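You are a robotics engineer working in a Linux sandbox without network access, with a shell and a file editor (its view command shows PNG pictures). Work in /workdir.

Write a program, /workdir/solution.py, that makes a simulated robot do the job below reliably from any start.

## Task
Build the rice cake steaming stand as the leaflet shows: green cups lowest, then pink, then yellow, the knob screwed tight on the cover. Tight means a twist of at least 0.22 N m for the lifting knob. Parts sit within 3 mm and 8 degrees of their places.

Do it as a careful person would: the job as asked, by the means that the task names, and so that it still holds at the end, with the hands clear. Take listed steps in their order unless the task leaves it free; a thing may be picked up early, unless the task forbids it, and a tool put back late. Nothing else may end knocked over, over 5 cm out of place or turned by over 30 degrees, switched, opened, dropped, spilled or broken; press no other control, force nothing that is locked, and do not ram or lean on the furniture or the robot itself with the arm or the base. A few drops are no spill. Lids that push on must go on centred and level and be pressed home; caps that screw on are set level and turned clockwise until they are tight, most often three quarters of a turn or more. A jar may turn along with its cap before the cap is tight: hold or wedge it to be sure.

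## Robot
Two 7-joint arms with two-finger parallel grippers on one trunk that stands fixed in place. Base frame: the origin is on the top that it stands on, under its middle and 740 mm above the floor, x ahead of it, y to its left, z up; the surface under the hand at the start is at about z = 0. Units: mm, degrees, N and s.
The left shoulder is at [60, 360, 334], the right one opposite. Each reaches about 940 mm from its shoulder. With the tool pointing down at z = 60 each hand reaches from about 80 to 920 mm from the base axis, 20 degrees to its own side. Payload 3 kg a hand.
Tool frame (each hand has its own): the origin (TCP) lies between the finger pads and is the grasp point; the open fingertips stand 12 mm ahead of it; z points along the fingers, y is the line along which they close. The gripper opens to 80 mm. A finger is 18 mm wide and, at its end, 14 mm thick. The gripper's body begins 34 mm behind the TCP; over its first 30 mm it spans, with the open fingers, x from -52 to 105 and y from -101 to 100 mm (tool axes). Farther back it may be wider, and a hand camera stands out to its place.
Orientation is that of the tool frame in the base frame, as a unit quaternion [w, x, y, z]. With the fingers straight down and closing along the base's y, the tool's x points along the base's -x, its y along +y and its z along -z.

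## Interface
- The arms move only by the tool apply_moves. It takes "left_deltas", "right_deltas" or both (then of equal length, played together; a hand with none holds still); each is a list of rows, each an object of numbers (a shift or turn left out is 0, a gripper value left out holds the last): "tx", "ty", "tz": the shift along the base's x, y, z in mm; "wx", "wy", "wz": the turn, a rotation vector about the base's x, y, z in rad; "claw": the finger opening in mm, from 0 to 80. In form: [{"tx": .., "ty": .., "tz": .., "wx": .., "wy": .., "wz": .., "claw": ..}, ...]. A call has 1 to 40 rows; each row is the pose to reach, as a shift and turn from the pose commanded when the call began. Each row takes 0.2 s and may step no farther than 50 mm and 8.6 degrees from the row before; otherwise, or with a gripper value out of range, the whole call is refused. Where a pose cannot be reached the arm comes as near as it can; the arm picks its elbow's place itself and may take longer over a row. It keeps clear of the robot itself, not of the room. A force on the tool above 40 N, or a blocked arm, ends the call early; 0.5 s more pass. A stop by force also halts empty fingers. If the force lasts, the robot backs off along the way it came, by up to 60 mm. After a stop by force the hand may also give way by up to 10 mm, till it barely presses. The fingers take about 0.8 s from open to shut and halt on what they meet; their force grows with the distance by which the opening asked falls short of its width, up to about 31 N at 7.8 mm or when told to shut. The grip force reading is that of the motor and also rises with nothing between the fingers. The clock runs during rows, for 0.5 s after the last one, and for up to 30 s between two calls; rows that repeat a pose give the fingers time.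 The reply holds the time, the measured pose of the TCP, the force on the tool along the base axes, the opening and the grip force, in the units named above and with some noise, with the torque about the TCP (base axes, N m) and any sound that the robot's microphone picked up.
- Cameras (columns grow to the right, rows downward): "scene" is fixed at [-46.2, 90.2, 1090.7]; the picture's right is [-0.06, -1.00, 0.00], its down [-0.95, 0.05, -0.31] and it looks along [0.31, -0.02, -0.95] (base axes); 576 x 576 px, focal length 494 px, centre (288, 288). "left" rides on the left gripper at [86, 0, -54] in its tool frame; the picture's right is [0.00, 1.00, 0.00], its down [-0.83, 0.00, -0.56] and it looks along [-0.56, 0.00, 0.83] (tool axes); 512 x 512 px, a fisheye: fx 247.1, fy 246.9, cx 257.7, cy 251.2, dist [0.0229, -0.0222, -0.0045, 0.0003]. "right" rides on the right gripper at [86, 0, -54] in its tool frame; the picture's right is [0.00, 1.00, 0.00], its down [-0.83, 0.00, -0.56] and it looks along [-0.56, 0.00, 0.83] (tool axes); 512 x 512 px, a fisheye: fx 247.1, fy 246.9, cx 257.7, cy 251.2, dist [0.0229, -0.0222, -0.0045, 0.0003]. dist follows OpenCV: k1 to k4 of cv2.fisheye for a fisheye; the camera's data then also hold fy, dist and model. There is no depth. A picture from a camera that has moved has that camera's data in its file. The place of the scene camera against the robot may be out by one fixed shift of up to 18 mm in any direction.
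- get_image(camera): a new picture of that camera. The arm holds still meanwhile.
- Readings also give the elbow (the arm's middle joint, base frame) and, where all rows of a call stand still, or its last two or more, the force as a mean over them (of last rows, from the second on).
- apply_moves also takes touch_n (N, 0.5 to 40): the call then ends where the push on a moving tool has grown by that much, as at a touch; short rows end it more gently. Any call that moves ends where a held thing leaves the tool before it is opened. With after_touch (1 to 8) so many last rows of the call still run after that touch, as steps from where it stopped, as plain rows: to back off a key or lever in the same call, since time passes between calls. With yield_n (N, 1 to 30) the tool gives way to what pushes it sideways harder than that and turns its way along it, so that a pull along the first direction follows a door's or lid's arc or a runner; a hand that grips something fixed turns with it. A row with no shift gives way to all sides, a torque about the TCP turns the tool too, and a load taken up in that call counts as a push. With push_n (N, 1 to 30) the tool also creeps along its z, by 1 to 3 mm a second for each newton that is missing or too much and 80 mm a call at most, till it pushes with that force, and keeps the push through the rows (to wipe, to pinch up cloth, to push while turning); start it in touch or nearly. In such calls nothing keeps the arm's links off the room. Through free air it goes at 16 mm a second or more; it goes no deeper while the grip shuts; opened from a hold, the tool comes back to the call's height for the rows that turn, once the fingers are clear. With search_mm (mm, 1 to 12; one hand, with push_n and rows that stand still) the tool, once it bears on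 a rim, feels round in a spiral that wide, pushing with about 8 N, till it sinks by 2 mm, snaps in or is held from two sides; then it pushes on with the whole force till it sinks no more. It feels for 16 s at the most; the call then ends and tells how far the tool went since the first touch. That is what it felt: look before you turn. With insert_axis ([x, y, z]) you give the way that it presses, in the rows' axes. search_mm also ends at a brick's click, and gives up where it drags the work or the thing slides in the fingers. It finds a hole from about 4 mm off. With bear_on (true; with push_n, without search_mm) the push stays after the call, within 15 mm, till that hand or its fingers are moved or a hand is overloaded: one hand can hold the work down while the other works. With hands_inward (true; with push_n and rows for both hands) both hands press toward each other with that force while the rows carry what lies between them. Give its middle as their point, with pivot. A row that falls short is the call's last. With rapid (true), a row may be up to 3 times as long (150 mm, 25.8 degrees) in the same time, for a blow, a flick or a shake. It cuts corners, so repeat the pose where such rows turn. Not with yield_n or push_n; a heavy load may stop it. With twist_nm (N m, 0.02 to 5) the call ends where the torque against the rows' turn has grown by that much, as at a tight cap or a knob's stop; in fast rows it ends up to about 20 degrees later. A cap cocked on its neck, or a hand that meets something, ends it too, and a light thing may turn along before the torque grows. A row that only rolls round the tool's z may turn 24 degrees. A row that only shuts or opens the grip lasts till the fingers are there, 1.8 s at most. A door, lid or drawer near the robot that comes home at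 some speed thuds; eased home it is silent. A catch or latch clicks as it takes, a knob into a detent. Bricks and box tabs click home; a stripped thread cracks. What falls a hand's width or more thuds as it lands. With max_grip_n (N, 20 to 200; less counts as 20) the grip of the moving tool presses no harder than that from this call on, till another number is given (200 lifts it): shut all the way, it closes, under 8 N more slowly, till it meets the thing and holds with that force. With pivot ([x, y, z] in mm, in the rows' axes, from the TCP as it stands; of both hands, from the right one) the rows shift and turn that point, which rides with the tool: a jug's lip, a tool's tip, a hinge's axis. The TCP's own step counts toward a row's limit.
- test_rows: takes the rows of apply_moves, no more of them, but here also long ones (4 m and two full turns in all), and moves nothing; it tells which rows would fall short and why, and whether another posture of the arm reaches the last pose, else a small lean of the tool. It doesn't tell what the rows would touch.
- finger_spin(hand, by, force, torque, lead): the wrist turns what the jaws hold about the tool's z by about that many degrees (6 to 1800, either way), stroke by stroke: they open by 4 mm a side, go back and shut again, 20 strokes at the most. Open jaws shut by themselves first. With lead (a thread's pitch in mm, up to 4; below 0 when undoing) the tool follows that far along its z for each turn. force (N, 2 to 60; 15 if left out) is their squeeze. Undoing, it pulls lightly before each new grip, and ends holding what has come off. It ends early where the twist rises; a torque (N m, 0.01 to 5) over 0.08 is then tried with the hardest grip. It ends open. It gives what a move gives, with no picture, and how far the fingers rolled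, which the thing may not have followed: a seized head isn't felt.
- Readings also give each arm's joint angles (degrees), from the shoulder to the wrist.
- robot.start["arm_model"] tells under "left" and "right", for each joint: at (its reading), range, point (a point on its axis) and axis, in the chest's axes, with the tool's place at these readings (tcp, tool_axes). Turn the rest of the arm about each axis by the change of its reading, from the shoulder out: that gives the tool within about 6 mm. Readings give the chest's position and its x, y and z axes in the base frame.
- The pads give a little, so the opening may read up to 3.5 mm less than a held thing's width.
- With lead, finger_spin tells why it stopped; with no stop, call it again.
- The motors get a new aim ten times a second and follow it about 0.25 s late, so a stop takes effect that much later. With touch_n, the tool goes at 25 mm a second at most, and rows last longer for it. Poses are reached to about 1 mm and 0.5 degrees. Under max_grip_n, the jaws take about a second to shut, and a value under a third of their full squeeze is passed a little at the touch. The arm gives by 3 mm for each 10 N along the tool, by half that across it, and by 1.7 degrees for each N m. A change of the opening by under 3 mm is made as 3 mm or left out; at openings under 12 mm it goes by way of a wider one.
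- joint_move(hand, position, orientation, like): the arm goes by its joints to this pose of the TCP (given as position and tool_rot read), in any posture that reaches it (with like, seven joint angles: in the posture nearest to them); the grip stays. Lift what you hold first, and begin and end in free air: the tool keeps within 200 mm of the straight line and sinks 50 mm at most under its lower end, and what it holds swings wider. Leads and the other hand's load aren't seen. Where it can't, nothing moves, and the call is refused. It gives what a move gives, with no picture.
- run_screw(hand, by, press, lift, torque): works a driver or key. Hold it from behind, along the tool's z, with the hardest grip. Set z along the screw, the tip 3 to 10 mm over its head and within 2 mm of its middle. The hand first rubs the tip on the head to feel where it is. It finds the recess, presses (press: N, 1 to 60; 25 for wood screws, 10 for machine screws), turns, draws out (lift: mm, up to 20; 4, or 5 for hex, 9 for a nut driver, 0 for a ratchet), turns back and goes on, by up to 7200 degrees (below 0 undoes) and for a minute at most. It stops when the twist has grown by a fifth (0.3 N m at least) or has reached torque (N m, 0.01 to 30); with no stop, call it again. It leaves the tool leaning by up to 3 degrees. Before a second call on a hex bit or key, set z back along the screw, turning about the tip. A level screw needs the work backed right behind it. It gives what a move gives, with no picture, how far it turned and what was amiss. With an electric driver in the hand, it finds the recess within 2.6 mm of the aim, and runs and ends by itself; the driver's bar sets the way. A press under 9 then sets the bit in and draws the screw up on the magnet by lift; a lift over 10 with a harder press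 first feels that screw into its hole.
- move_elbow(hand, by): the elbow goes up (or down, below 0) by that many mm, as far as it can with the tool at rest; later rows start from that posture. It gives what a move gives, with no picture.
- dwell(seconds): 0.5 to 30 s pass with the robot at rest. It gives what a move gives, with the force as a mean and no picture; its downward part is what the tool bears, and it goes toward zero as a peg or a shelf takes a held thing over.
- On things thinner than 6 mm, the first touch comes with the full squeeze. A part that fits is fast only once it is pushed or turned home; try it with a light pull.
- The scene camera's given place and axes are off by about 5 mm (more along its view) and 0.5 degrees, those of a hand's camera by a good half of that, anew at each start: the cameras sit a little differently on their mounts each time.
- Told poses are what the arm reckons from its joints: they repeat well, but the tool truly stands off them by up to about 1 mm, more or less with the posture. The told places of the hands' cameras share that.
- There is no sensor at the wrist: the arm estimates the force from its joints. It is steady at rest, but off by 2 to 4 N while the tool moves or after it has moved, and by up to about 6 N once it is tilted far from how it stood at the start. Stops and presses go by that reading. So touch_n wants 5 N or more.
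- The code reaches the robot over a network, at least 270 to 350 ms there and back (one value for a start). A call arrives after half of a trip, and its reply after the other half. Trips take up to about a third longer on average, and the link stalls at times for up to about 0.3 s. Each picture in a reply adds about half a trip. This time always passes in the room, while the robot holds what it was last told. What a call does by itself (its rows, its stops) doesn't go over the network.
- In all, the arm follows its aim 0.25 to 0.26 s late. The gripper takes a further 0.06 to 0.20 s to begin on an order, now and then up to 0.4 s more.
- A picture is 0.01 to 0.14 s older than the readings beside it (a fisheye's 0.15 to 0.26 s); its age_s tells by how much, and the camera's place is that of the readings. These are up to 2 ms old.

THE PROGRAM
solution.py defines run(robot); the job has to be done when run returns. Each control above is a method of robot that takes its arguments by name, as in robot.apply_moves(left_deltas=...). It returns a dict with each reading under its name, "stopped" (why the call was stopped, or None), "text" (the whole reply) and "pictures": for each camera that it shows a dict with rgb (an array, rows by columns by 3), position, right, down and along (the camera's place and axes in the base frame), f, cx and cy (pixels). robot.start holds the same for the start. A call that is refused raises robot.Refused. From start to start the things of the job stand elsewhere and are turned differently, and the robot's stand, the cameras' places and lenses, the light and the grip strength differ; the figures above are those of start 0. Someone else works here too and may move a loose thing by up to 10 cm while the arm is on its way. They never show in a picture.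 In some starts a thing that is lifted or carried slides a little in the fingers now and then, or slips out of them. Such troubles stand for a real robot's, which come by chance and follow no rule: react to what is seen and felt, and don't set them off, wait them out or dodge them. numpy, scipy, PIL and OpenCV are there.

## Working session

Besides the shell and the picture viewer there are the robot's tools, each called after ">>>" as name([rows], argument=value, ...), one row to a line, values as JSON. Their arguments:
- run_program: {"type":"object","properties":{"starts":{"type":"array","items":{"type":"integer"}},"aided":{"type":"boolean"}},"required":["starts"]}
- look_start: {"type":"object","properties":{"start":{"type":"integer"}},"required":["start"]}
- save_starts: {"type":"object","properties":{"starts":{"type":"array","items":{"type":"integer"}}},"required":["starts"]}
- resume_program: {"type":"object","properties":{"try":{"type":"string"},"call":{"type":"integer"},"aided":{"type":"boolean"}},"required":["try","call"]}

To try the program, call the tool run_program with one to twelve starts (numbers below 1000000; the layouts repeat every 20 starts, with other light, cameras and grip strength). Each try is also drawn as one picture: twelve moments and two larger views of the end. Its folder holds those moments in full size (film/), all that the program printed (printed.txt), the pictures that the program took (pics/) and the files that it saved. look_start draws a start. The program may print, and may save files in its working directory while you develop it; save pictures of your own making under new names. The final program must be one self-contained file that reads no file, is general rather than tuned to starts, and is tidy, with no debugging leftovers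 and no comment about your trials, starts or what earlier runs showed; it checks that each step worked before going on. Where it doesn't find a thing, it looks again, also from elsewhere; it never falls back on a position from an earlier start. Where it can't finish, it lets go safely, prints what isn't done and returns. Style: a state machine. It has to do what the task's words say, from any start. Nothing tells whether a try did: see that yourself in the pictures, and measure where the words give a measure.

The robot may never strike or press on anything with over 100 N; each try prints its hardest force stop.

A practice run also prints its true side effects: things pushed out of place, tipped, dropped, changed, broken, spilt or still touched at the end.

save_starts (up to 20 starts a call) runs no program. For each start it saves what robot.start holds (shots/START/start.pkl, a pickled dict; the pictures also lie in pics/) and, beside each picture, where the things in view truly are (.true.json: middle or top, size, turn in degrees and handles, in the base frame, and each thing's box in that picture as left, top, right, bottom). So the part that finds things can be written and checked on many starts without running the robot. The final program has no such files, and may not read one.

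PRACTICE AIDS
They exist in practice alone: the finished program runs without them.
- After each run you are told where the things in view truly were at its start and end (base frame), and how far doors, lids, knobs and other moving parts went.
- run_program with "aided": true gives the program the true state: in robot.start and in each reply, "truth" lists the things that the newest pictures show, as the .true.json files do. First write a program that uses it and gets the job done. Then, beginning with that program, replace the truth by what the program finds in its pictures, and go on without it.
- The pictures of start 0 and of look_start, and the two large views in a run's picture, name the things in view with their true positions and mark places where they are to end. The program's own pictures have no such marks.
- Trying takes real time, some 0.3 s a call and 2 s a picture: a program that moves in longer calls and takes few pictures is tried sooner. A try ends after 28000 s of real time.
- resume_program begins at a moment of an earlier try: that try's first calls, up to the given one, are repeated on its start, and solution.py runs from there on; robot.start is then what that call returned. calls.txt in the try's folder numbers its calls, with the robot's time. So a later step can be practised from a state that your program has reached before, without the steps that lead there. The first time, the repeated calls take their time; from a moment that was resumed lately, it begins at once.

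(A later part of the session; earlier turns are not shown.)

View /tmp/tier_views.png

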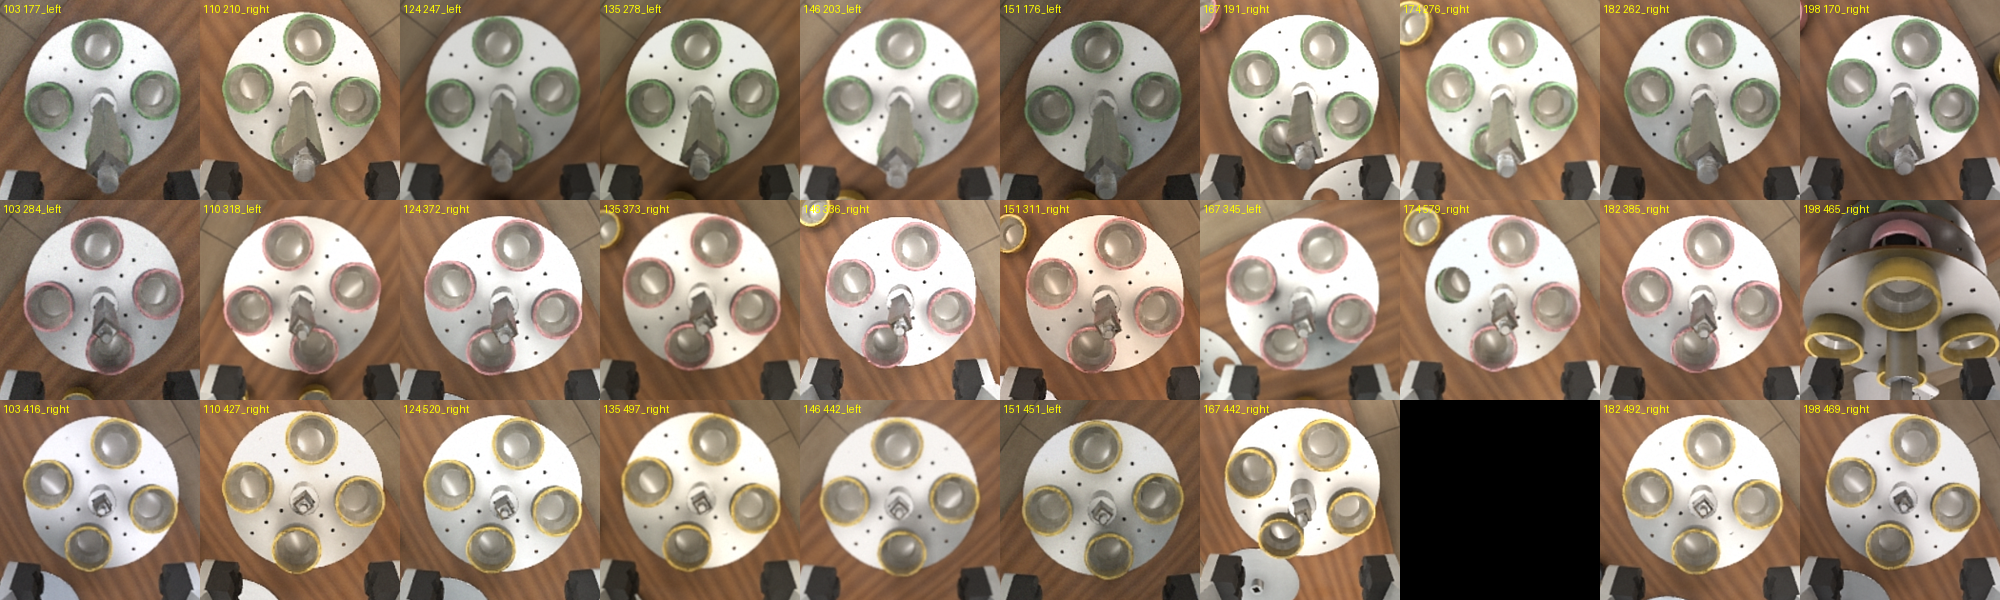

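```bash
cd /workdir/dev/src; wc -l *; cat 10_base* 20_arm* 30_room*
```

```text
  194 10_base.py
   84 20_arm.py
  102 30_room.py
  354 40_vision.py
  204 45_find.py
  297 50_hand.py
  118 55_grasps.py
  636 60_job.py
 1989 total
"""Builds the rice cake steaming stand: three tiers of cups on a square rod, cover and knob.

Lengths are in mm, angles in degrees, forces in N; poses are in the robot's base frame.
"""
import itertools
from contextlib import suppress
from dataclasses import dataclass, replace
from functools import cached_property, partial

import cv2
import numpy as np
from scipy.spatial.distance import cdist
from scipy.spatial.transform import Rotation

# ---------------------------------------------------------------- the kit and the bench

COLOURS = ('green', 'pink', 'yellow')           # from the lowest tier up
PLATES = ('tier', 'cover')
FLAT = ('base', *PLATES)
LEAFLET = [('base', ''), *(sort for colour in COLOURS for sort in [('tier', '')] + [('cup', colour)] * 4),
           ('cover', ''), ('knob', '')]
SOLIDS = {                                      # cylinders along a part: radius, from, to
    'base': ((60.5, 0, 7), (13.4, 7, 22), (6, 22, 174.5), (3, 174.5, 183.5)),
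    'tier': ((73.8, 0, 3), (10.9, 3, 44)),
    'cover': ((73.8, 0, 3), (10.9, 3, 22)),
    'cup': ((15.5, 0, 12), (21.85, 12, 30)),
    'knob': ((8.6, 0, 13.7), (16.5, 13.7, 26)),
}
HEIGHT = {kind: solids[-1][2] for kind, solids in SOLIDS.items()}
WIDTH = {kind: max(solid[0] for solid in solids) for kind, solids in SOLIDS.items()}
COLLAR, PLATE, CUP_FOOT, THREAD = 22, 3, 12, 7
ROD_HALF, ROD_CHAMFER, BORE_HALF, SEAT_RADIUS = 5.0, 3.0, 5.45, 17.2
SEATS = np.array([[x, y, 0] for x, y in ((1, 1), (-1, 1), (-1, -1), (1, -1))]) * 48 / np.sqrt(2)
BOARD_TOP, BOARD_HALF = 14.0, np.array([161.0, 413.0])
UP = np.array([0.0, 0.0, 1.0])


# ---------------------------------------------------------------- geometry

def norm(v):
    return np.sqrt(np.einsum('...i,...i', v, v))


def unit(v):
    return v / (norm(v)[..., None] + 1e-12)


def turn(vector):
    """The rotation by a rotation vector in degrees."""
    return cv2.Rodrigues(np.radians(np.asarray(vector, float)))[0]


def turn_of(R):
    """The rotation vector of a rotation, in degrees."""
    return Rotation.from_matrix(R).as_rotvec(degrees=True)


def about_z(angle):
    c, s = np.cos(np.radians(angle)), np.sin(np.radians(angle))
    o = np.zeros_like(c)
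    return np.stack([c, -s, o, s, c, o, o, o, o + 1], -1).reshape(np.shape(c) + (3, 3))


def about_y(angle):
    c, s = np.cos(np.radians(angle)), np.sin(np.radians(angle))
    o = np.zeros_like(c)
    return np.stack([c, o, s, o, o + 1, o, -s, o, c], -1).reshape(np.shape(c) + (3, 3))


def swing(a, b):
    """The shortest rotation that takes the direction a to b."""
    axis = np.cross(a, b)
    return turn(unit(axis) * np.degrees(np.arctan2(norm(axis), a @ b)))


def bearing(v):
    return np.degrees(np.arctan2(v[1], v[0]))


def wrap(angle, period=360):
    return (angle + period / 2) % period - period / 2


def spokes(count):
    """Level unit vectors, evenly spread."""
    a = (np.arange(count) + 0.5) * 2 * np.pi / count
    return np.c_[np.cos(a), np.sin(a), 0 * a]


@dataclass(eq=False)
class Pose:
    p: np.ndarray
    R: np.ndarray

    def __matmul__(self, other):
        return Pose(self.p + self.R @ other.p, self.R @ other.R)

    def __add__(self, shift):
        return Pose(self.p + shift, self.R)

    def inverse(self):
        return Pose(-self.p @ self.R, self.R.T)

    def place(self, points):
        return self.p + points @ self.R.T

    def local(self, points):
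        return (points - self.p) @ self.R

    @property
    def axis(self):
        return self.R[:, 2]

    @property
    def tilt(self):
        return np.degrees(np.arccos(np.clip(self.R[2, 2], -1, 1)))

    @property
    def yaw(self):
        return bearing((swing(self.axis, UP) @ self.R)[:, 0])


def level(x, y, z, yaw=0.0):
    return Pose(np.array([x, y, z], float), about_z(yaw))


def swivel(pose, centre, angle):
    """A pose turned about the upright through a point."""
    return level(*centre, angle) @ (pose + -centre)


def name_of(sort):
    return ' '.join(sort[::-1]).strip()


@dataclass(eq=False)
class Part:
    """A piece of the kit; its pose has the origin under its middle and z along its axis."""
    kind: str
    pose: Pose
    colour: str = ''
    checked: bool = False       # whether it is certain which way up it lies
    shifts: int = 0             # how often it has been put aside or set right

    @property
    def sort(self):
        return self.kind, self.colour

    @property
    def name(self):
        return name_of(self.sort)

    @property
    def middle(self):
        return self.pose.p + self.pose.axis * HEIGHT[self.kind] / 2

    def skin(self, spacing):
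        """Points on the part's surface, in its own axes."""
        rings = []
        for radius, low, high in SOLIDS[self.kind]:
            radii = np.arange(radius, 0, -1.5 * spacing) if radius > 20 else [radius]
            heights = np.linspace(low, high, 2 + int((high - low) / spacing))
            for r, z in {*((radius, z) for z in heights), *((r, high) for r in radii)}:
                rings.append(r * spokes(max(6, int(6.3 * r / spacing))) + z * UP)
        return np.concatenate(rings)

    def underside(self):
        """The height of its lowest point."""
        slope = np.sin(np.radians(self.pose.tilt))
        return min(self.pose.p[2] + z * self.pose.axis[2] - radius * slope
                   for radius, *ends in SOLIDS[self.kind] for z in ends)

    def hides(self, points, eye, margin=0.0, own=False):
        """Tells for each point whether the part lies between it and the eye. Points of its own
        are not hidden by the cylinder that they belong to."""
        start = self.pose.local(points)
        way = self.pose.local(eye) - start
        rise = np.where(np.abs(way[:, 2]) < 1e-6, 1e-6, way[:, 2])
        nearest = -(start[:, :2] * way[:, :2]).sum(1) / ((way[:, :2] ** 2).sum(1) + 1e-9)
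        hidden = np.zeros(len(points), bool)
        for radius, low, high in SOLIDS[self.kind]:
            a, b = (low - margin - start[:, 2]) / rise, (high + margin - start[:, 2]) / rise
            a, b = np.maximum(np.minimum(a, b), 0), np.minimum(np.maximum(a, b), 1)
            at = start[:, :2] + np.clip(nearest, a, b)[:, None] * way[:, :2]
            within = (norm(start[:, :2]) < radius + 0.1) & (np.abs(2 * start[:, 2] - low - high) < high - low + 0.2)
            hidden |= (a < b) & (norm(at) < radius + margin) & ~(own & within)
        return hidden


def apart(a, b):
    """The room between two parts, seen from above."""
    return norm((a.middle - b.middle)[:2]) - WIDTH[a.kind] - WIDTH[b.kind]


# ---------------------------------------------------------------- the arms

SIDE = {'left': 1, 'right': -1}
SHOULDER = {hand: np.array([60.0, 360.0 * side, 334.0]) for hand, side in SIDE.items()}
MIRROR = {'left': np.array([-1, 1, -1, 1, -1, 1, -1.0]), 'right': np.ones(7)}
LIMITS = np.array([[-164, 164], [-99, 99], [-164, 164], [6, 174], [-164, 164], [-33, 179],
                   [-209, 119.0]])
CAMERA_AT = np.array([86, 0, -54.0])            # in the tool's axes
CAMERA_LOOKS = unit(np.array([-0.56, 0, 0.83]))
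BODY = np.array([                               # boxes in the tool's axes: two opposite corners
    [[-19, -102, -62], [19, 102, -34]], [[-31, -103, -126], [31, 103, -62]],
    [[-57, -22, -86], [-25, 22, -43]], [[76, -14, -78], [107, 14, -46]],
    [[25, -10, -102], [85, 10, -64]]], float)
FINGER = np.array([[[-9, 0, -4], [9, 16, 12]], [[-10, 0, -16], [10, 21, -4]],
                   [[-10.5, 0, -34], [10.5, 26.5, -16]]], float)
BALLS = [np.array(balls, float) for balls in (   # that fill the right arm, link by link: x, y, z, radius
    [[0, 72, 0, 58], [0, -72, 0, 58]],
    [[-82, 0, -200, 64], [-82, 0, -110, 64], [-50, 0, -40, 62], [0, 55, 0, 60], [0, -55, 0, 60]],
    [[0, 0, -295, 64], [0, 0, -220, 62], [0, 45, -170, 50], [0, 80, -110, 42], [0, 82, -55, 45],
     [0, 80, 0, 52], [0, 0, 0, 60]],
    [[0, 0, -245, 55], [0, 0, -207, 58], [0, 0, -150, 52]])]
CORNERS = np.array(list(itertools.product((0, 1), repeat=3)))


def tool_axes(heading, lean=0.0):
    """Fingers down, then leant forward along the heading, which lowers the camera."""
    return about_z(heading) @ about_y(-lean) @ np.diag([-1.0, 1, -1])


def finger_boxes(gap):
    one = FINGER + [0, gap / 2, 0]
    return np.concatenate([one, np.sort(one * [1, -1, 1], axis=1)])


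def corners(boxes):
    return boxes[:, CORNERS, [0, 1, 2]]


def chain(hand, joints):
    """Positions and axes of the shoulder, elbow, wrist and tool, for rows of joint angles."""
    q = np.moveaxis(np.asarray(joints, float) * MIRROR[hand], -1, 0)
    turret = about_z(q[0])
    upper = turret @ about_y(q[1]) @ about_z(q[2])
    elbow = SHOULDER[hand] + upper @ [82.5, 0, 316]
    wrist = elbow + upper @ about_y(q[3]) @ [-82.5, 0, 384]
    lower = upper @ about_y(q[3]) @ about_z(q[4])
    flange = lower @ about_y(q[5])
    tool = wrist + flange @ [-88, 0, 207], flange @ about_z(q[6])
    return (SHOULDER[hand], turret), (elbow, upper), (wrist, lower), tool


def forward(hand, joints):
    return chain(hand, joints)[-1]


def inverse(hand, pose):
    """All postures that reach a pose, over a grid of angles of the last joint."""
    q7 = np.arange(LIMITS[6, 0] + 1, LIMITS[6, 1], 1.0) * MIRROR[hand][6]
    R6 = pose.R @ about_z(-q7)
    reach = np.einsum('nji,nj->ni', R6, SHOULDER[hand] - pose.p + R6 @ [-88, 0, 207])
    upper, lower = np.hypot(82.5, 316), np.hypot(82.5, 384)
    with np.errstate(invalid='ignore'):
        q4 = np.degrees(np.arccos((norm(reach) ** 2 - upper ** 2 - lower ** 2) / (2 * upper * lower))
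                        + np.arctan2(82.5, 316) + np.arctan2(82.5, 384))
        back = about_y(-q4) @ [-82.5, 0, -316] + [82.5, 0, -384]
        spread = np.arccos(back[:, 2] / np.hypot(reach[:, 0], reach[:, 2]))
    found = []
    for wrist_way, shoulder_way in itertools.product((1, -1), repeat=2):
        q6 = np.degrees(np.arctan2(-reach[:, 0], reach[:, 2]) + wrist_way * spread)
        q5 = bearing(back.T) - bearing(np.einsum('nij,nj->in', about_y(q6), reach))
        R3 = R6 @ about_y(-q6) @ about_z(-q5) @ about_y(-q4)
        q1 = bearing(shoulder_way * R3[:, :, 2].T)
        q2 = shoulder_way * np.degrees(np.arccos(np.clip(R3[:, 2, 2], -1, 1)))
        q3 = bearing(shoulder_way * (R3[:, 2] * [-1, 1, 1]).T)
        found.append(np.c_[wrap(np.c_[q1, q2, q3, q4, q5, q6]), q7] * MIRROR[hand])
    found = np.concatenate(found)
    return found[slack(found) > 0]


def slack(joints):
    """How far the nearest joint is from its limit."""
    return np.minimum(joints - LIMITS[:, 0], LIMITS[:, 1] - joints).min(-1)


# ---------------------------------------------------------------- the room

SELF_ROOM = 33                  # that the robot keeps between its own links
COLUMN = (100, 170, 260, 320), (84, 92, 92, 110)        # under a shoulder: heights and radii


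class Room:
    """The furniture, placed by the wooden board, and the distance that an arm keeps from it."""

    def __init__(self, board, camera, doubt=0.0):
        self.board, self.camera, self.doubt = np.asarray(board, float), camera, doubt
        x, y = self.board
        slope = np.linspace([x + 172, 0, 0], [x + 322, 0, 262], 22)
        self.leaflet = (slope[:, None] + np.linspace([0, y - 492, 0], [0, y - 64, 0], 30)).reshape(-1, 3)
        self.posts = [(x + 245, y + side * (760 - doubt), 90, 520) for side in (1, -1)]     # x, y, radius, top
        self.posts += [(0, 0, 55, 2000), (55, 0, 40, 120)]
        if abs(camera[1]) > 500:        # beside the robot, the scene camera has a stand of its own
            self.posts.append((*camera[:2], 60, 2000))
        self.leeway = 0         # by which the columns are taken to be slimmer; the robot minds them itself
        self.walls = x + 360, y - 865 + doubt, y + 865 - doubt

    def floor(self, points, margin=0.0):
        on_board = (np.abs(points[..., :2] - self.board) < BOARD_HALF + margin).all(-1)
        return BOARD_TOP * on_board

    def free_of_walls(self, points):
        """The distance of points from the walls and from the things that stand like posts."""
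        x, y, z = np.moveaxis(points, -1, 0)
        gaps = [np.maximum(self.walls[0] - x, z - 300), y - self.walls[1], self.walls[2] - y]
        gaps += [np.maximum(np.hypot(x - px, y - py) - radius, z - top) for px, py, radius, top in self.posts]
        return np.min(gaps, axis=0)


def box_distance(points, boxes):
    points = np.ascontiguousarray(points.T)
    beyond = np.maximum(boxes[:, 0, :, None] - points, points - boxes[:, 1, :, None])
    return (np.sqrt((np.maximum(beyond, 0) ** 2).sum(1)) + np.minimum(beyond.max(1), 0)).min(initial=1e3)


def cylinder_distance(points, radius, low, high):
    aside, beyond = norm(points[:, :2]) - radius, np.maximum(low - points[:, 2], points[:, 2] - high)
    return (np.hypot(np.maximum(aside, 0), np.maximum(beyond, 0))
            + np.minimum(np.maximum(aside, beyond), 0)).min(initial=1e3)


def links(hand, joints):
    """Balls that fill an arm from its shoulder to its gripper: centres and radii."""
    centres = [p[..., None, :] + np.einsum('...ij,nj->...ni', R, balls[:, :3] * [1, -SIDE[hand], 1])
               for (p, R), balls in zip(chain(hand, joints), BALLS)]
    return np.concatenate(centres, -2), np.concatenate(BALLS)[:, 3]


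class Obstacles:
    """All that one arm and its load have to keep clear of."""

    def __init__(self, room, parts, other_hand, other_joints, gap, load=None):
        self.room, self.load = room, load
        self.boxes = np.concatenate([BODY, finger_boxes(gap)])
        self.points = np.concatenate([room.leaflet] + [x.pose.place(x.skin(7)) for x in parts])
        self.tall = self.points[self.points[:, 2] > 60][::4]
        self.hull = corners(self.boxes).reshape(-1, 3)
        self.load_hull = load.pose.place(load.skin(15)) if load else np.zeros((0, 3))
        columns = [(s[0], s[1], z) for s in SHOULDER.values() for z in np.arange(0, 340, 20)]
        self.columns = np.array(columns), np.interp(np.array(columns)[:, 2], *COLUMN) - room.leeway
        centres, radii = links(other_hand, other_joints)
        gripper = np.array([[0, -65, -60], [0, 65, -60], [0, 0, -30], [60, 0, -70]])
        gripper = Pose(*forward(other_hand, other_joints)).place(gripper)
        self.other = np.r_[centres, gripper], np.r_[radii, [62.0] * 4] + SELF_ROOM

    def for_tool(self, tool, load_too=True):
        """The clearance of the gripper and of what it holds from things, the bench aside."""
        near = tool.local(self.points[norm(self.points - tool.p) < 240])
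        gap = min(box_distance(near, self.boxes), cylinder_distance(near, 52, -260, -100))
        hull = self.hull
        if self.load and load_too:
            local = self.load.pose.local(near)
            gap = min(gap, *(cylinder_distance(local, *solid) for solid in SOLIDS[self.load.kind]))
            hull = np.r_[hull, self.load_hull]
        hull = tool.place(hull)
        for centres, radii in (self.columns, self.other):
            gap = min(gap, (cdist(hull, centres) - radii).min())
        return min(gap, self.room.free_of_walls(hull).min())

    def over_bench(self, tool):
        """The gripper's height over the table or the board."""
        hull = tool.place(self.hull)
        return (hull[:, 2] - self.room.floor(hull, 6)).min()

    def lowest(self, tool):
        return tool.place(np.r_[self.hull, self.load_hull])[:, 2].min()

    def for_arm(self, hand, joints):
        """The clearance of the arm's links, for rows of joint angles."""
        centres, radii = links(hand, joints)
        centres, radii = centres[..., 2:, :], radii[2:]
        gaps = np.minimum(self.room.free_of_walls(centres), centres[..., 2] - 30)
        gaps = np.minimum(gaps, norm(centres[..., None, :] - self.tall).min(-1)) - 14
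        gaps = np.minimum(gaps, (norm(centres[..., None, :] - self.other[0]) - self.other[1]).min(-1))
        own = (norm(centres[..., -5:, None, :] - self.columns[0]) - self.columns[1]).min(-1) - SELF_ROOM
        return np.minimum((gaps - radii).min(-1), (own - radii[-5:]).min(-1))
```

```bash
cd /workdir/dev/src; cat 50_hand* 55_grasps*
```

```text
# ---------------------------------------------------------------- driving a hand

class Setback(Exception):
    """A step did not go as planned."""


class Refusal(Setback):
    """The robot would not make a move."""


class Hand:
    """One arm with its gripper and camera."""

    def __init__(self, robot, name, readings):
        self.robot, self.name, self.readings = robot, name, readings
        self.camera = Camera()
        self.load = None        # the part that it holds, with its pose in the tool's axes
        self.home = None        # the posture in which it waits
        self.trail = [self.joints]      # the postures that it last went through
        self.shunned = []       # postures that the arm would not work in

    def reading(self, name):
        return np.array(self.readings[f'{self.name}_{name}'], float)

    @property
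    def tool(self):
        return Pose(self.reading('position'), Rotation.from_quat(np.roll(self.reading('tool_rot'), -1)).as_matrix())

    @property
    def joints(self):
        return self.reading('joint angles')

    @property
    def gap(self):
        return float(self.reading('finger_gap'))

    @property
    def twist(self):
        """The torque against a clockwise turn."""
        return -self.reading('wrist_torque') @ self.tool.axis

    @property
    def wound(self):
        """How far the last joint is turned clockwise from the middle of its range."""
        return (self.joints[6] - LIMITS[6].mean()) * MIRROR[self.name][6]

    @property
    def carried(self):
        """What it holds, as it is in the room."""
        return replace(self.load, pose=self.tool @ self.load.pose)

    def call(self, control, **arguments):
        try:
            reply = getattr(self.robot, control)(**arguments)
        except self.robot.Refused as refusal:
            raise Refusal(f'{control} was refused: {refusal}') from refusal
        self.readings.update(reply)
        if 'left the tool' in (reply['stopped'] or ''):
            raise Setback(f'something slipped out of the {self.name} hand')
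        return reply

    def play(self, rows, **options):
        return self.call('apply_moves', **{f'{self.name}_deltas': rows}, **options)['stopped']

    def grip(self, opening, **options):
        self.play([{'claw': float(opening)}], **options)

    def follow(self, poses, **options):
        """Moves the tool through a row of poses; tells whether a touch stopped it."""
        tool = self.tool
        rows = [np.r_[pose.p - tool.p, np.radians(turn_of(pose.R @ tool.R.T))].tolist() for pose in poses]
        return bool(self.play([dict(zip(('tx', 'ty', 'tz', 'wx', 'wy', 'wz'), row)) for row in rows], **options))

    def slide(self, target, step=35.0, **options):
        """Moves the tool along a straight line; tells whether a touch stopped it."""
        tool = self.tool
        shift, spin = target.p - tool.p, turn_of(target.R @ tool.R.T)
        count = int(np.clip(np.ceil(max(norm(shift) / step, norm(spin) / 7)), 1, 40))
        return self.follow([Pose(tool.p + share * shift, turn(share * spin) @ tool.R)
                            for share in np.arange(1, count + 1) / count], **options)

    def roll(self, angle, step, axis=None, **options):
        """Turns the tool clockwise about its own axis, or about another; tells whether it was stopped."""
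        spin = np.radians(angle) * (self.tool.axis if axis is None else axis)
        count = int(abs(angle) / step - 1e-6) + 1
        return bool(self.play([dict(zip(('wx', 'wy', 'wz'), (spin * share).tolist()))
                               for share in np.arange(1, count + 1) / count], **options))

    def arrived(self, target):
        if norm(self.tool.p - target.p) > 4 or norm(turn_of(target.R @ self.tool.R.T)) > 3:
            self.shunned.append(self.trail[-1])
            raise Setback(f'the {self.name} hand fell short')

    def go(self, target, step=35.0):
        """A straight move that has to arrive; after pressing, the arm takes two goes at it."""
        for _ in range(2):
            if self.slide(target, step):
                raise Setback(f'the {self.name} hand met something on its way')
            if norm(self.tool.p - target.p) < 2.5:
                break
        self.arrived(target)

    def travel(self, route):
        """Goes through a row of postures, in steps that leave the arm no choice of way."""
        self.trail = [self.joints, *route]
        for start, goal in zip(self.trail, route):
            count = int(np.ceil(np.abs(goal - start).max() / (45 if self.load else 70)))
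            for joints in np.linspace(start, goal, count + 1)[1:]:
                self.assume(joints)

    def assume(self, joints):
        """Goes to a posture near by: by the joints or, where that is refused, by the tool's way there."""
        goal = Pose(*forward(self.name, joints))
        try:
            stopped = self.call('joint_move', hand=self.name, position=goal.p.tolist(), like=joints.tolist(),
                                orientation=np.roll(Rotation.from_matrix(goal.R).as_quat(), 1).tolist())['stopped']
        except Refusal:
            stopped = self.follow(map(Pose, *forward(self.name, np.linspace(self.joints, joints, 29)[1:])))
        if stopped:
            raise Setback(f'the {self.name} arm was stopped on its way')
        self.arrived(goal)

    def look(self):
        picture = self.robot.get_image(camera=self.name)['pictures'][self.name]
        return View(picture, self.camera, self.tool, self.gap)


# ---------------------------------------------------------------- planning

HEADROOM = 68                   # loads are carried this high, above all that lies about


@dataclass(eq=False)
class Reach:
    """A way to a piece of work: the arm goes to the first pose by its joints, and on from there
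    in straight lines."""
    path: list
    cost: float = 0.0
    aim: object = None          # what it is for: a hold on a part, or a place for one
    joints: np.ndarray = None


def discomfort(hand, joints):
    """Near the joints' limits or far from the plain posture, the arm strays from its planned way."""
    _, (elbow, _), (wrist, _), (tcp, _) = chain(hand.name, joints)
    room, twists = slack(joints), np.abs(joints[:, [2, 4]])
    cost = 3 * np.maximum(0, 22 - room) + 20 * np.maximum(0, 12 - room) + 0.25 * np.maximum(0, 640 - elbow[:, 2])
    cost += (0.4 * np.maximum(0, twists - 35) + 3 * np.maximum(0, twists - 75)).sum(1)
    for posture in hand.shunned:
        *_, (bad_wrist, _), (bad_tcp, _) = chain(hand.name, posture)
        cost += 250 * ((norm(wrist - bad_wrist) < 60) & (norm(tcp - bad_tcp) < 90))
    return cost


def best_posture(hand, obstacles, path):
    """The posture to begin a path in, and its cost."""
    stages = [inverse(hand.name, path[0])]
    cost = 0.08 * np.abs(stages[0] - hand.joints).sum(1)
    for pose in path[1:]:
        postures = inverse(hand.name, pose)
        if not len(postures) or not len(cost):
            return None, np.inf
        steps = (np.abs(stages[-1][:, None] - postures) * [0.4, 1, 0.4, 1, 1, 1, 1]).max(-1)
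        stages.append(postures[steps.argmin(1)])
        cost = cost + np.where(steps.min(1) < 45, np.maximum(0, steps.min(1) - 20), np.inf)
    cost = cost + np.max([discomfort(hand, postures) for postures in stages], axis=0)
    few = np.argsort(cost)[:60:4]
    if not len(few):
        return None, np.inf
    gaps = obstacles.for_arm(hand.name, np.array([stages[0][few], stages[-1][few]])).min(0)
    cost = np.where(gaps > 0, cost[few] + 2 * np.maximum(0, 25 - gaps), np.inf)
    return stages[0][few[cost.argmin()]], cost.min()


def clearance(obstacles, path):
    """How near the gripper comes to things on the last leg of a path, or its load before that."""
    work, above = path[-1], path[max(len(path) - 2, 0)]
    gap = min(obstacles.for_tool(work, False), 4 * obstacles.over_bench(work))
    if gap > 0:
        gap = min(gap, obstacles.for_tool(path[0]))
    if gap > 0 and above is not work:
        gap = min(gap, *(obstacles.for_tool(work + (above.p - work.p) * share, False) for share in (0.3, 0.6)))
    return gap


def best_reach(hand, obstacles, options, least=2.5, ample=14.0):
    """The cheapest of some reaches that is clear of things and within the arm's range."""
    def awkward(option):
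        tool = option.path[-1]
        natural = bearing(tool.p - SHOULDER[hand.name])
        return 0.08 * abs(wrap(bearing(-tool.R[:, 0]) - natural))

    best, postures_tried = Reach([], np.inf), 0
    for option in sorted(options, key=lambda option: option.cost + awkward(option)):
        cost = option.cost + awkward(option)
        if cost >= best.cost or (best.path and postures_tried > 30):
            break
        gap = clearance(obstacles, option.path)
        cost += 100 * max(0, 1 - gap / ample) ** 2
        if gap >= least and cost < best.cost:
            joints, strain = best_posture(hand, obstacles, option.path)
            postures_tried += 1
            if cost + strain < best.cost:
                best = replace(option, cost=cost + strain, joints=joints)
    return best if best.path else None


def waiting_posture(hand, obstacles):
    """With the hand far to the side, and the shoulder turned so that it is slim from the front."""
    choices = []
    for way in SIDE[hand.name] * np.arange(70, -21, -15):
        tool = Pose(SHOULDER[hand.name] + about_z(way) @ [400, 0, 25], tool_axes(way))
        postures = inverse(hand.name, tool)
        joints = postures[(discomfort(hand, postures) + np.abs(postures[:, 0])).argmin()]
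        choices.append((min(obstacles.for_tool(tool), obstacles.for_arm(hand.name, joints), 30), joints))
    return max(choices, key=lambda choice: choice[0])[1]


def find_route(hand, obstacles, goal, dice):
    """A row of postures that leads clear of everything from where the arm is to a goal. Trees of
    postures grow from both ends till they meet."""
    start = hand.joints
    ends = [Pose(*forward(hand.name, joints)) for joints in (start, goal)]
    end_gaps = [(tool.p, obstacles.for_tool(tool), obstacles.for_arm(hand.name, joints), obstacles.lowest(tool))
                for tool, joints in zip(ends, (start, goal))]
    widening = np.full(3, 0.12)     # how fast the room must grow with the distance from a cramped end
    steepest = max(-0.8 if hand.load else -0.45, *(tool.axis[2] + 0.1 for tool in ends))

    def advance(a, b):
        """The share of the direct way between two postures that is clear."""
        p, R = forward(hand.name, np.linspace(a, b, 9))
        length = norm(np.diff(p, axis=0)).sum() + 100 * norm(np.diff(R, axis=0).reshape(8, 9)).sum()
        joints = np.linspace(a, b, 2 + int(length / 18))
        p, R = forward(hand.name, joints)
        wanted = np.array([22.0, 15.0, HEADROOM + obstacles.room.doubt])
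        for at, *gaps in end_gaps:
            wanted = np.minimum(wanted, np.array(gaps) - 2 + widening * norm(p - at)[:, None])
        for index, (tool, (gap, arm_gap, low)) in enumerate(zip(map(Pose, p, R), wanted)):
            if index and (tool.axis[2] > steepest or obstacles.lowest(tool) < low or obstacles.for_tool(tool) < gap
                          or obstacles.for_arm(hand.name, joints[index]) < arm_gap):
                return (index - 1) / (len(joints) - 1)
        return 1

    def wander(joints):
        """A posture near by, mostly with the tool higher and more upright."""
        p, R = forward(hand.name, joints)
        size = dice.uniform(0.2, 1)
        p = np.minimum(p + size * dice.normal([0, 0, 80], 70), [1e3, 1e3, 440])
        R = about_z(size * dice.normal(0, 30)) @ turn(dice.uniform(0, size) * turn_of(swing(R[:, 2], -UP))) @ R
        postures = inverse(hand.name, Pose(p, R))
        postures = postures[discomfort(hand, postures) < max(80, *1.1 * discomfort(hand, joints[None]))]
        costs = norm(postures - joints) + 1.5 * dice.random() ** 2 * np.minimum(discomfort(hand, postures), 300)
        return postures[costs.argmin()] if len(postures) else joints

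    def shortened(way):
        route = []
        while len(way) > 1:
            index = next((index for index in range(len(way) - 1, 1, -1) if advance(way[0], way[index]) == 1), 1)
            route, way = route + [way[index]], way[index:]
        return route

    if advance(start, goal) == 1:
        return [goal]
    trees, routes = ([[start]], [[goal]]), []       # each branch is the row of postures from the root
    for attempt in range(1200):
        if attempt % 200 == 100:
            widening *= [0.8, 0.4, 0.8]
            branch = [start]
            for joints in hand.trail[::-1]:         # the way that it came by may lead out again
                if advance(branch[-1], joints) == 1:
                    branch = [*branch, joints]
                    trees[0].append(branch)
        side = attempt % 2
        branch = trees[side][int(len(trees[side]) * dice.random())]
        joints = wander(branch[-1])
        if advance(branch[-1], joints) == 1:
            branch = [*branch, joints]
            other = min(trees[1 - side], key=lambda other: norm(other[-1] - joints) * dice.uniform(1, 1.3))
            share = advance(joints, other[-1])
            trees[side].append(branch)
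            if share == 1:
                routes.append(shortened((branch + other[::-1])[::-1 if side else 1]))
            elif share > 0.25:
                trees[side].append([*branch, joints + 0.8 * share * (other[-1] - joints)])
        if len(routes) > 2 or (routes and attempt > 40):
            return min(routes, key=lambda route: (norm(np.diff([start, *route], axis=0)) + 25).sum())
    hand.shunned.append(goal)
    raise Setback(f'the {hand.name} arm finds no clear way')


def viewpoints(point, distance, headings, leans, cost=lambda heading, lean: 0):
    """Reaches from which the camera has a point in the middle of its picture."""
    for heading, lean in itertools.product(headings, leans):
        R = tool_axes(heading, lean)
        yield Reach([Pose(point - R @ (CAMERA_AT + distance * CAMERA_LOOKS), R)], cost(heading, lean))


# ---------------------------------------------------------------- holds and places

HOLD_HEIGHT = {'cup': 27.5, 'tier': 40.0, 'cover': 18.0, 'knob': 21.0}     # of the TCP on a part
HOLD_WIDTH = {'cup': 43.0, 'tier': 21.6, 'cover': 21.6, 'knob': 32.2}
OPENING = {'cup': 56.0, 'tier': 44.0, 'cover': 44.0, 'knob': 48.0}
LEANS = {                       # sets of leans of the tool with their costs; it leans away from the rod
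    'cup': [{22: 0, 26: 25, 30: 50}, {12: 30}, {5: 45}], 'knob': [{0: 0}],
    **dict.fromkeys(PLATES, [{0: 0}, {-10: 50}, {10: 50}])}
SLANT = {'tier': 14, 'cover': 14, 'knob': 6}     # how far askew in the fingers they may go on
RESTING_TILTS = {0: 14, 54: 14, 90: 22, 180: 30}     # each with the error from which a part settles there
CUP_DROP = 10.0                 # a cup is let go with its toe just in the seat, and centres itself
PALM = 32.0                     # how far behind the TCP the rod's tip may come


def over(tool, part):
    """The pose straight above a tool's, in which the part that it holds clears the others."""
    return tool + max(45, HEADROOM + 6 - part.underside()) * UP


def working_hold(kind, heading, lean, rise=0):
    return Pose((HOLD_HEIGHT[kind] + rise) * UP, tool_axes(heading, lean))


def working_holds(part, leans, rises=(0,)):
    """Holds in which a part can go onto the stand, at some leans of the tool with their costs.
    The thread takes the knob only if it is quite straight, as it is when taken standing."""
    if part.kind == 'knob' and part.pose.tilt > 15:
        return
    if part.kind == 'cup' and part.underside() < 7:
        rises = (0, 3)
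    for lean, rise, heading in itertools.product(leans, rises, range(0, 360, 10)):
        hold = working_hold(part.kind, heading, lean, rise)
        tool = part.pose @ hold
        if tool.axis[2] < -0.55 and abs(tool.R[2, 1]) < 0.25:
            yield Reach([over(tool, part), tool], leans[lean] + 10 * rise + 150 * abs(tool.R[2, 1]), hold)


def settling(load):
    """The leans of the tool at which a load can be set down, each with the tilt at which it will
    come to rest and a cost."""
    leans = np.arange(-50, 33, 2.0)
    tilts = np.degrees(np.arccos(np.clip((tool_axes(0, leans) @ load.pose.axis)[:, 2], -1, 1)))
    for goal, leeway in RESTING_TILTS.items():
        miss = np.abs(tilts - goal)
        if miss.min() < leeway and (goal == 0 or load.kind not in PLATES):
            yield leans[miss.argmin()], goal, 2 * goal + 4 * miss.min() + 0.5 * abs(leans[miss.argmin()])


def shifting_holds(part):
    """Any holds with the fingers closing about level, to put a part down better."""
    askew = 15 < part.pose.tilt < 165
    headings = bearing(part.pose.axis) + np.array([0, 180]) if askew else range(0, 360, 20)
    leans = range(-20, 21, 10) if part.kind in PLATES else range(-50, 33, 4 if askew else 8)
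    height = HOLD_HEIGHT[part.kind] if part.kind in PLATES else np.mean(SOLIDS[part.kind][1][1:])
    for heading, lean, rise in itertools.product(headings, leans, (0,) if part.kind in PLATES else (3, 9)):
        hold = part.pose.inverse() @ Pose(part.pose.place(height * UP) + rise * UP, tool_axes(heading, lean))
        costs = [cost + 400 * (tilt > max(0, part.pose.tilt - 20))
                 for _, tilt, cost in settling(replace(part, pose=hold.inverse()))]
        for roll in (0, -9, 9, -18, 18)[:5 if askew else 1] if costs else ():
            aim = level(0, 0, 0, roll) @ hold
            tool = part.pose @ aim
            yield Reach([over(tool, part), tool], min(costs) + 0.5 * abs(lean) + 6 * rise + 8 * abs(roll), aim)


def free_places(load, room, parts):
    """Places on the bench where a load can be put down and is easy to take up again."""
    spots = np.mgrid[270:490:35, -630:631:35].reshape(2, -1).T + [0, room.board[1]]
    floors, margin = room.floor(spots), WIDTH[load.kind] + 25
    gaps = np.min([norm(spots - x.middle[:2]) - WIDTH[x.kind] for x in parts], axis=0) - WIDTH[load.kind]
    free = (room.floor(spots, margin) == room.floor(spots, -margin)) & (gaps > 20)
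    costs = np.maximum(0, 90 - gaps) + 0.2 * np.abs(spots[:, 0] - 420) + 2 * (BOARD_TOP - floors)
    costs += sum(np.maximum(0, np.abs(norm(spots - shoulder[:2]) - 560) - 150) for shoulder in SHOULDER.values())
    few = [index for index in np.argsort(costs) if free[index]][:14]
    for index, (lean, _, cost), heading in itertools.product(few, settling(load), range(0, 360, 30)):
        part = replace(load, pose=Pose(np.zeros(3), tool_axes(heading, lean)) @ load.pose)
        part.pose += np.r_[spots[index] - part.middle[:2], floors[index] - part.underside()]
        tool = part.pose @ load.pose.inverse()
        yield Reach([over(tool, part), tool], cost + costs[index], part.pose)


def next_places(stack, kind):
    """Where the next part of a kind can go on the stand; of the seats, the most cramped comes first."""
    base = stack[0]
    plates = [part for part in stack if part.kind in PLATES]
    if kind == 'cup':
        seats = [level(*plates[-1].pose.place(seat + (PLATE - CUP_FOOT) * UP)) for seat in SEATS]
        seats.sort(key=lambda seat: min(norm(seat.p - shoulder) for shoulder in SHOULDER.values()))
        return [seat for seat in seats if all(norm(part.pose.p - seat.p) > 15 for part in stack)]
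    height = COLLAR + sum(HEIGHT[plate.kind] for plate in plates) + (kind == 'knob') * THREAD / 2
    return [level(*base.pose.place(height * UP), base.pose.yaw)]


def placings(load, stack):
    """Reaches that take a load to its place on the stand."""
    base, back = stack[0], load.pose.inverse()
    tip = base.pose.p[2] + HEIGHT['base']
    fingers = back.place(corners(FINGER))[..., 2].min()
    if fingers < CUP_FOOT - 5 if load.kind == 'cup' else load.pose.tilt < 180 - SLANT[load.kind]:
        return
    for rank, place in enumerate(next_places(stack, load.kind)):
        ahead = bearing(-(place @ back).R[:, 0])
        if load.kind == 'cup':
            inward = bearing(base.pose.p - place.p)
            turns = {inward + off - ahead: 1.5 * min(abs(off), 80) + 1000 * rank for off in range(-176, 180, 8)}
        else:
            turns = dict.fromkeys(range(0, 360, 90 if load.kind in PLATES else 30), 0)
        for angle, cost in turns.items():
            aim = place @ level(0, 0, 0, angle)
            tool = aim @ back
            if load.kind == 'cup':
                path = [tool + 45 * UP, tool + CUP_DROP * UP]
            else:
                above = tool + (tip + 16 - aim.p[2]) * UP
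                camera_over_rod = above + -91 * unit(tool.R[:, 0] * [1, 1, 0])
                path = [camera_over_rod, above, tool + max(0, tip - PALM - tool.p[2]) * UP]
            yield Reach(path, cost, aim)
```

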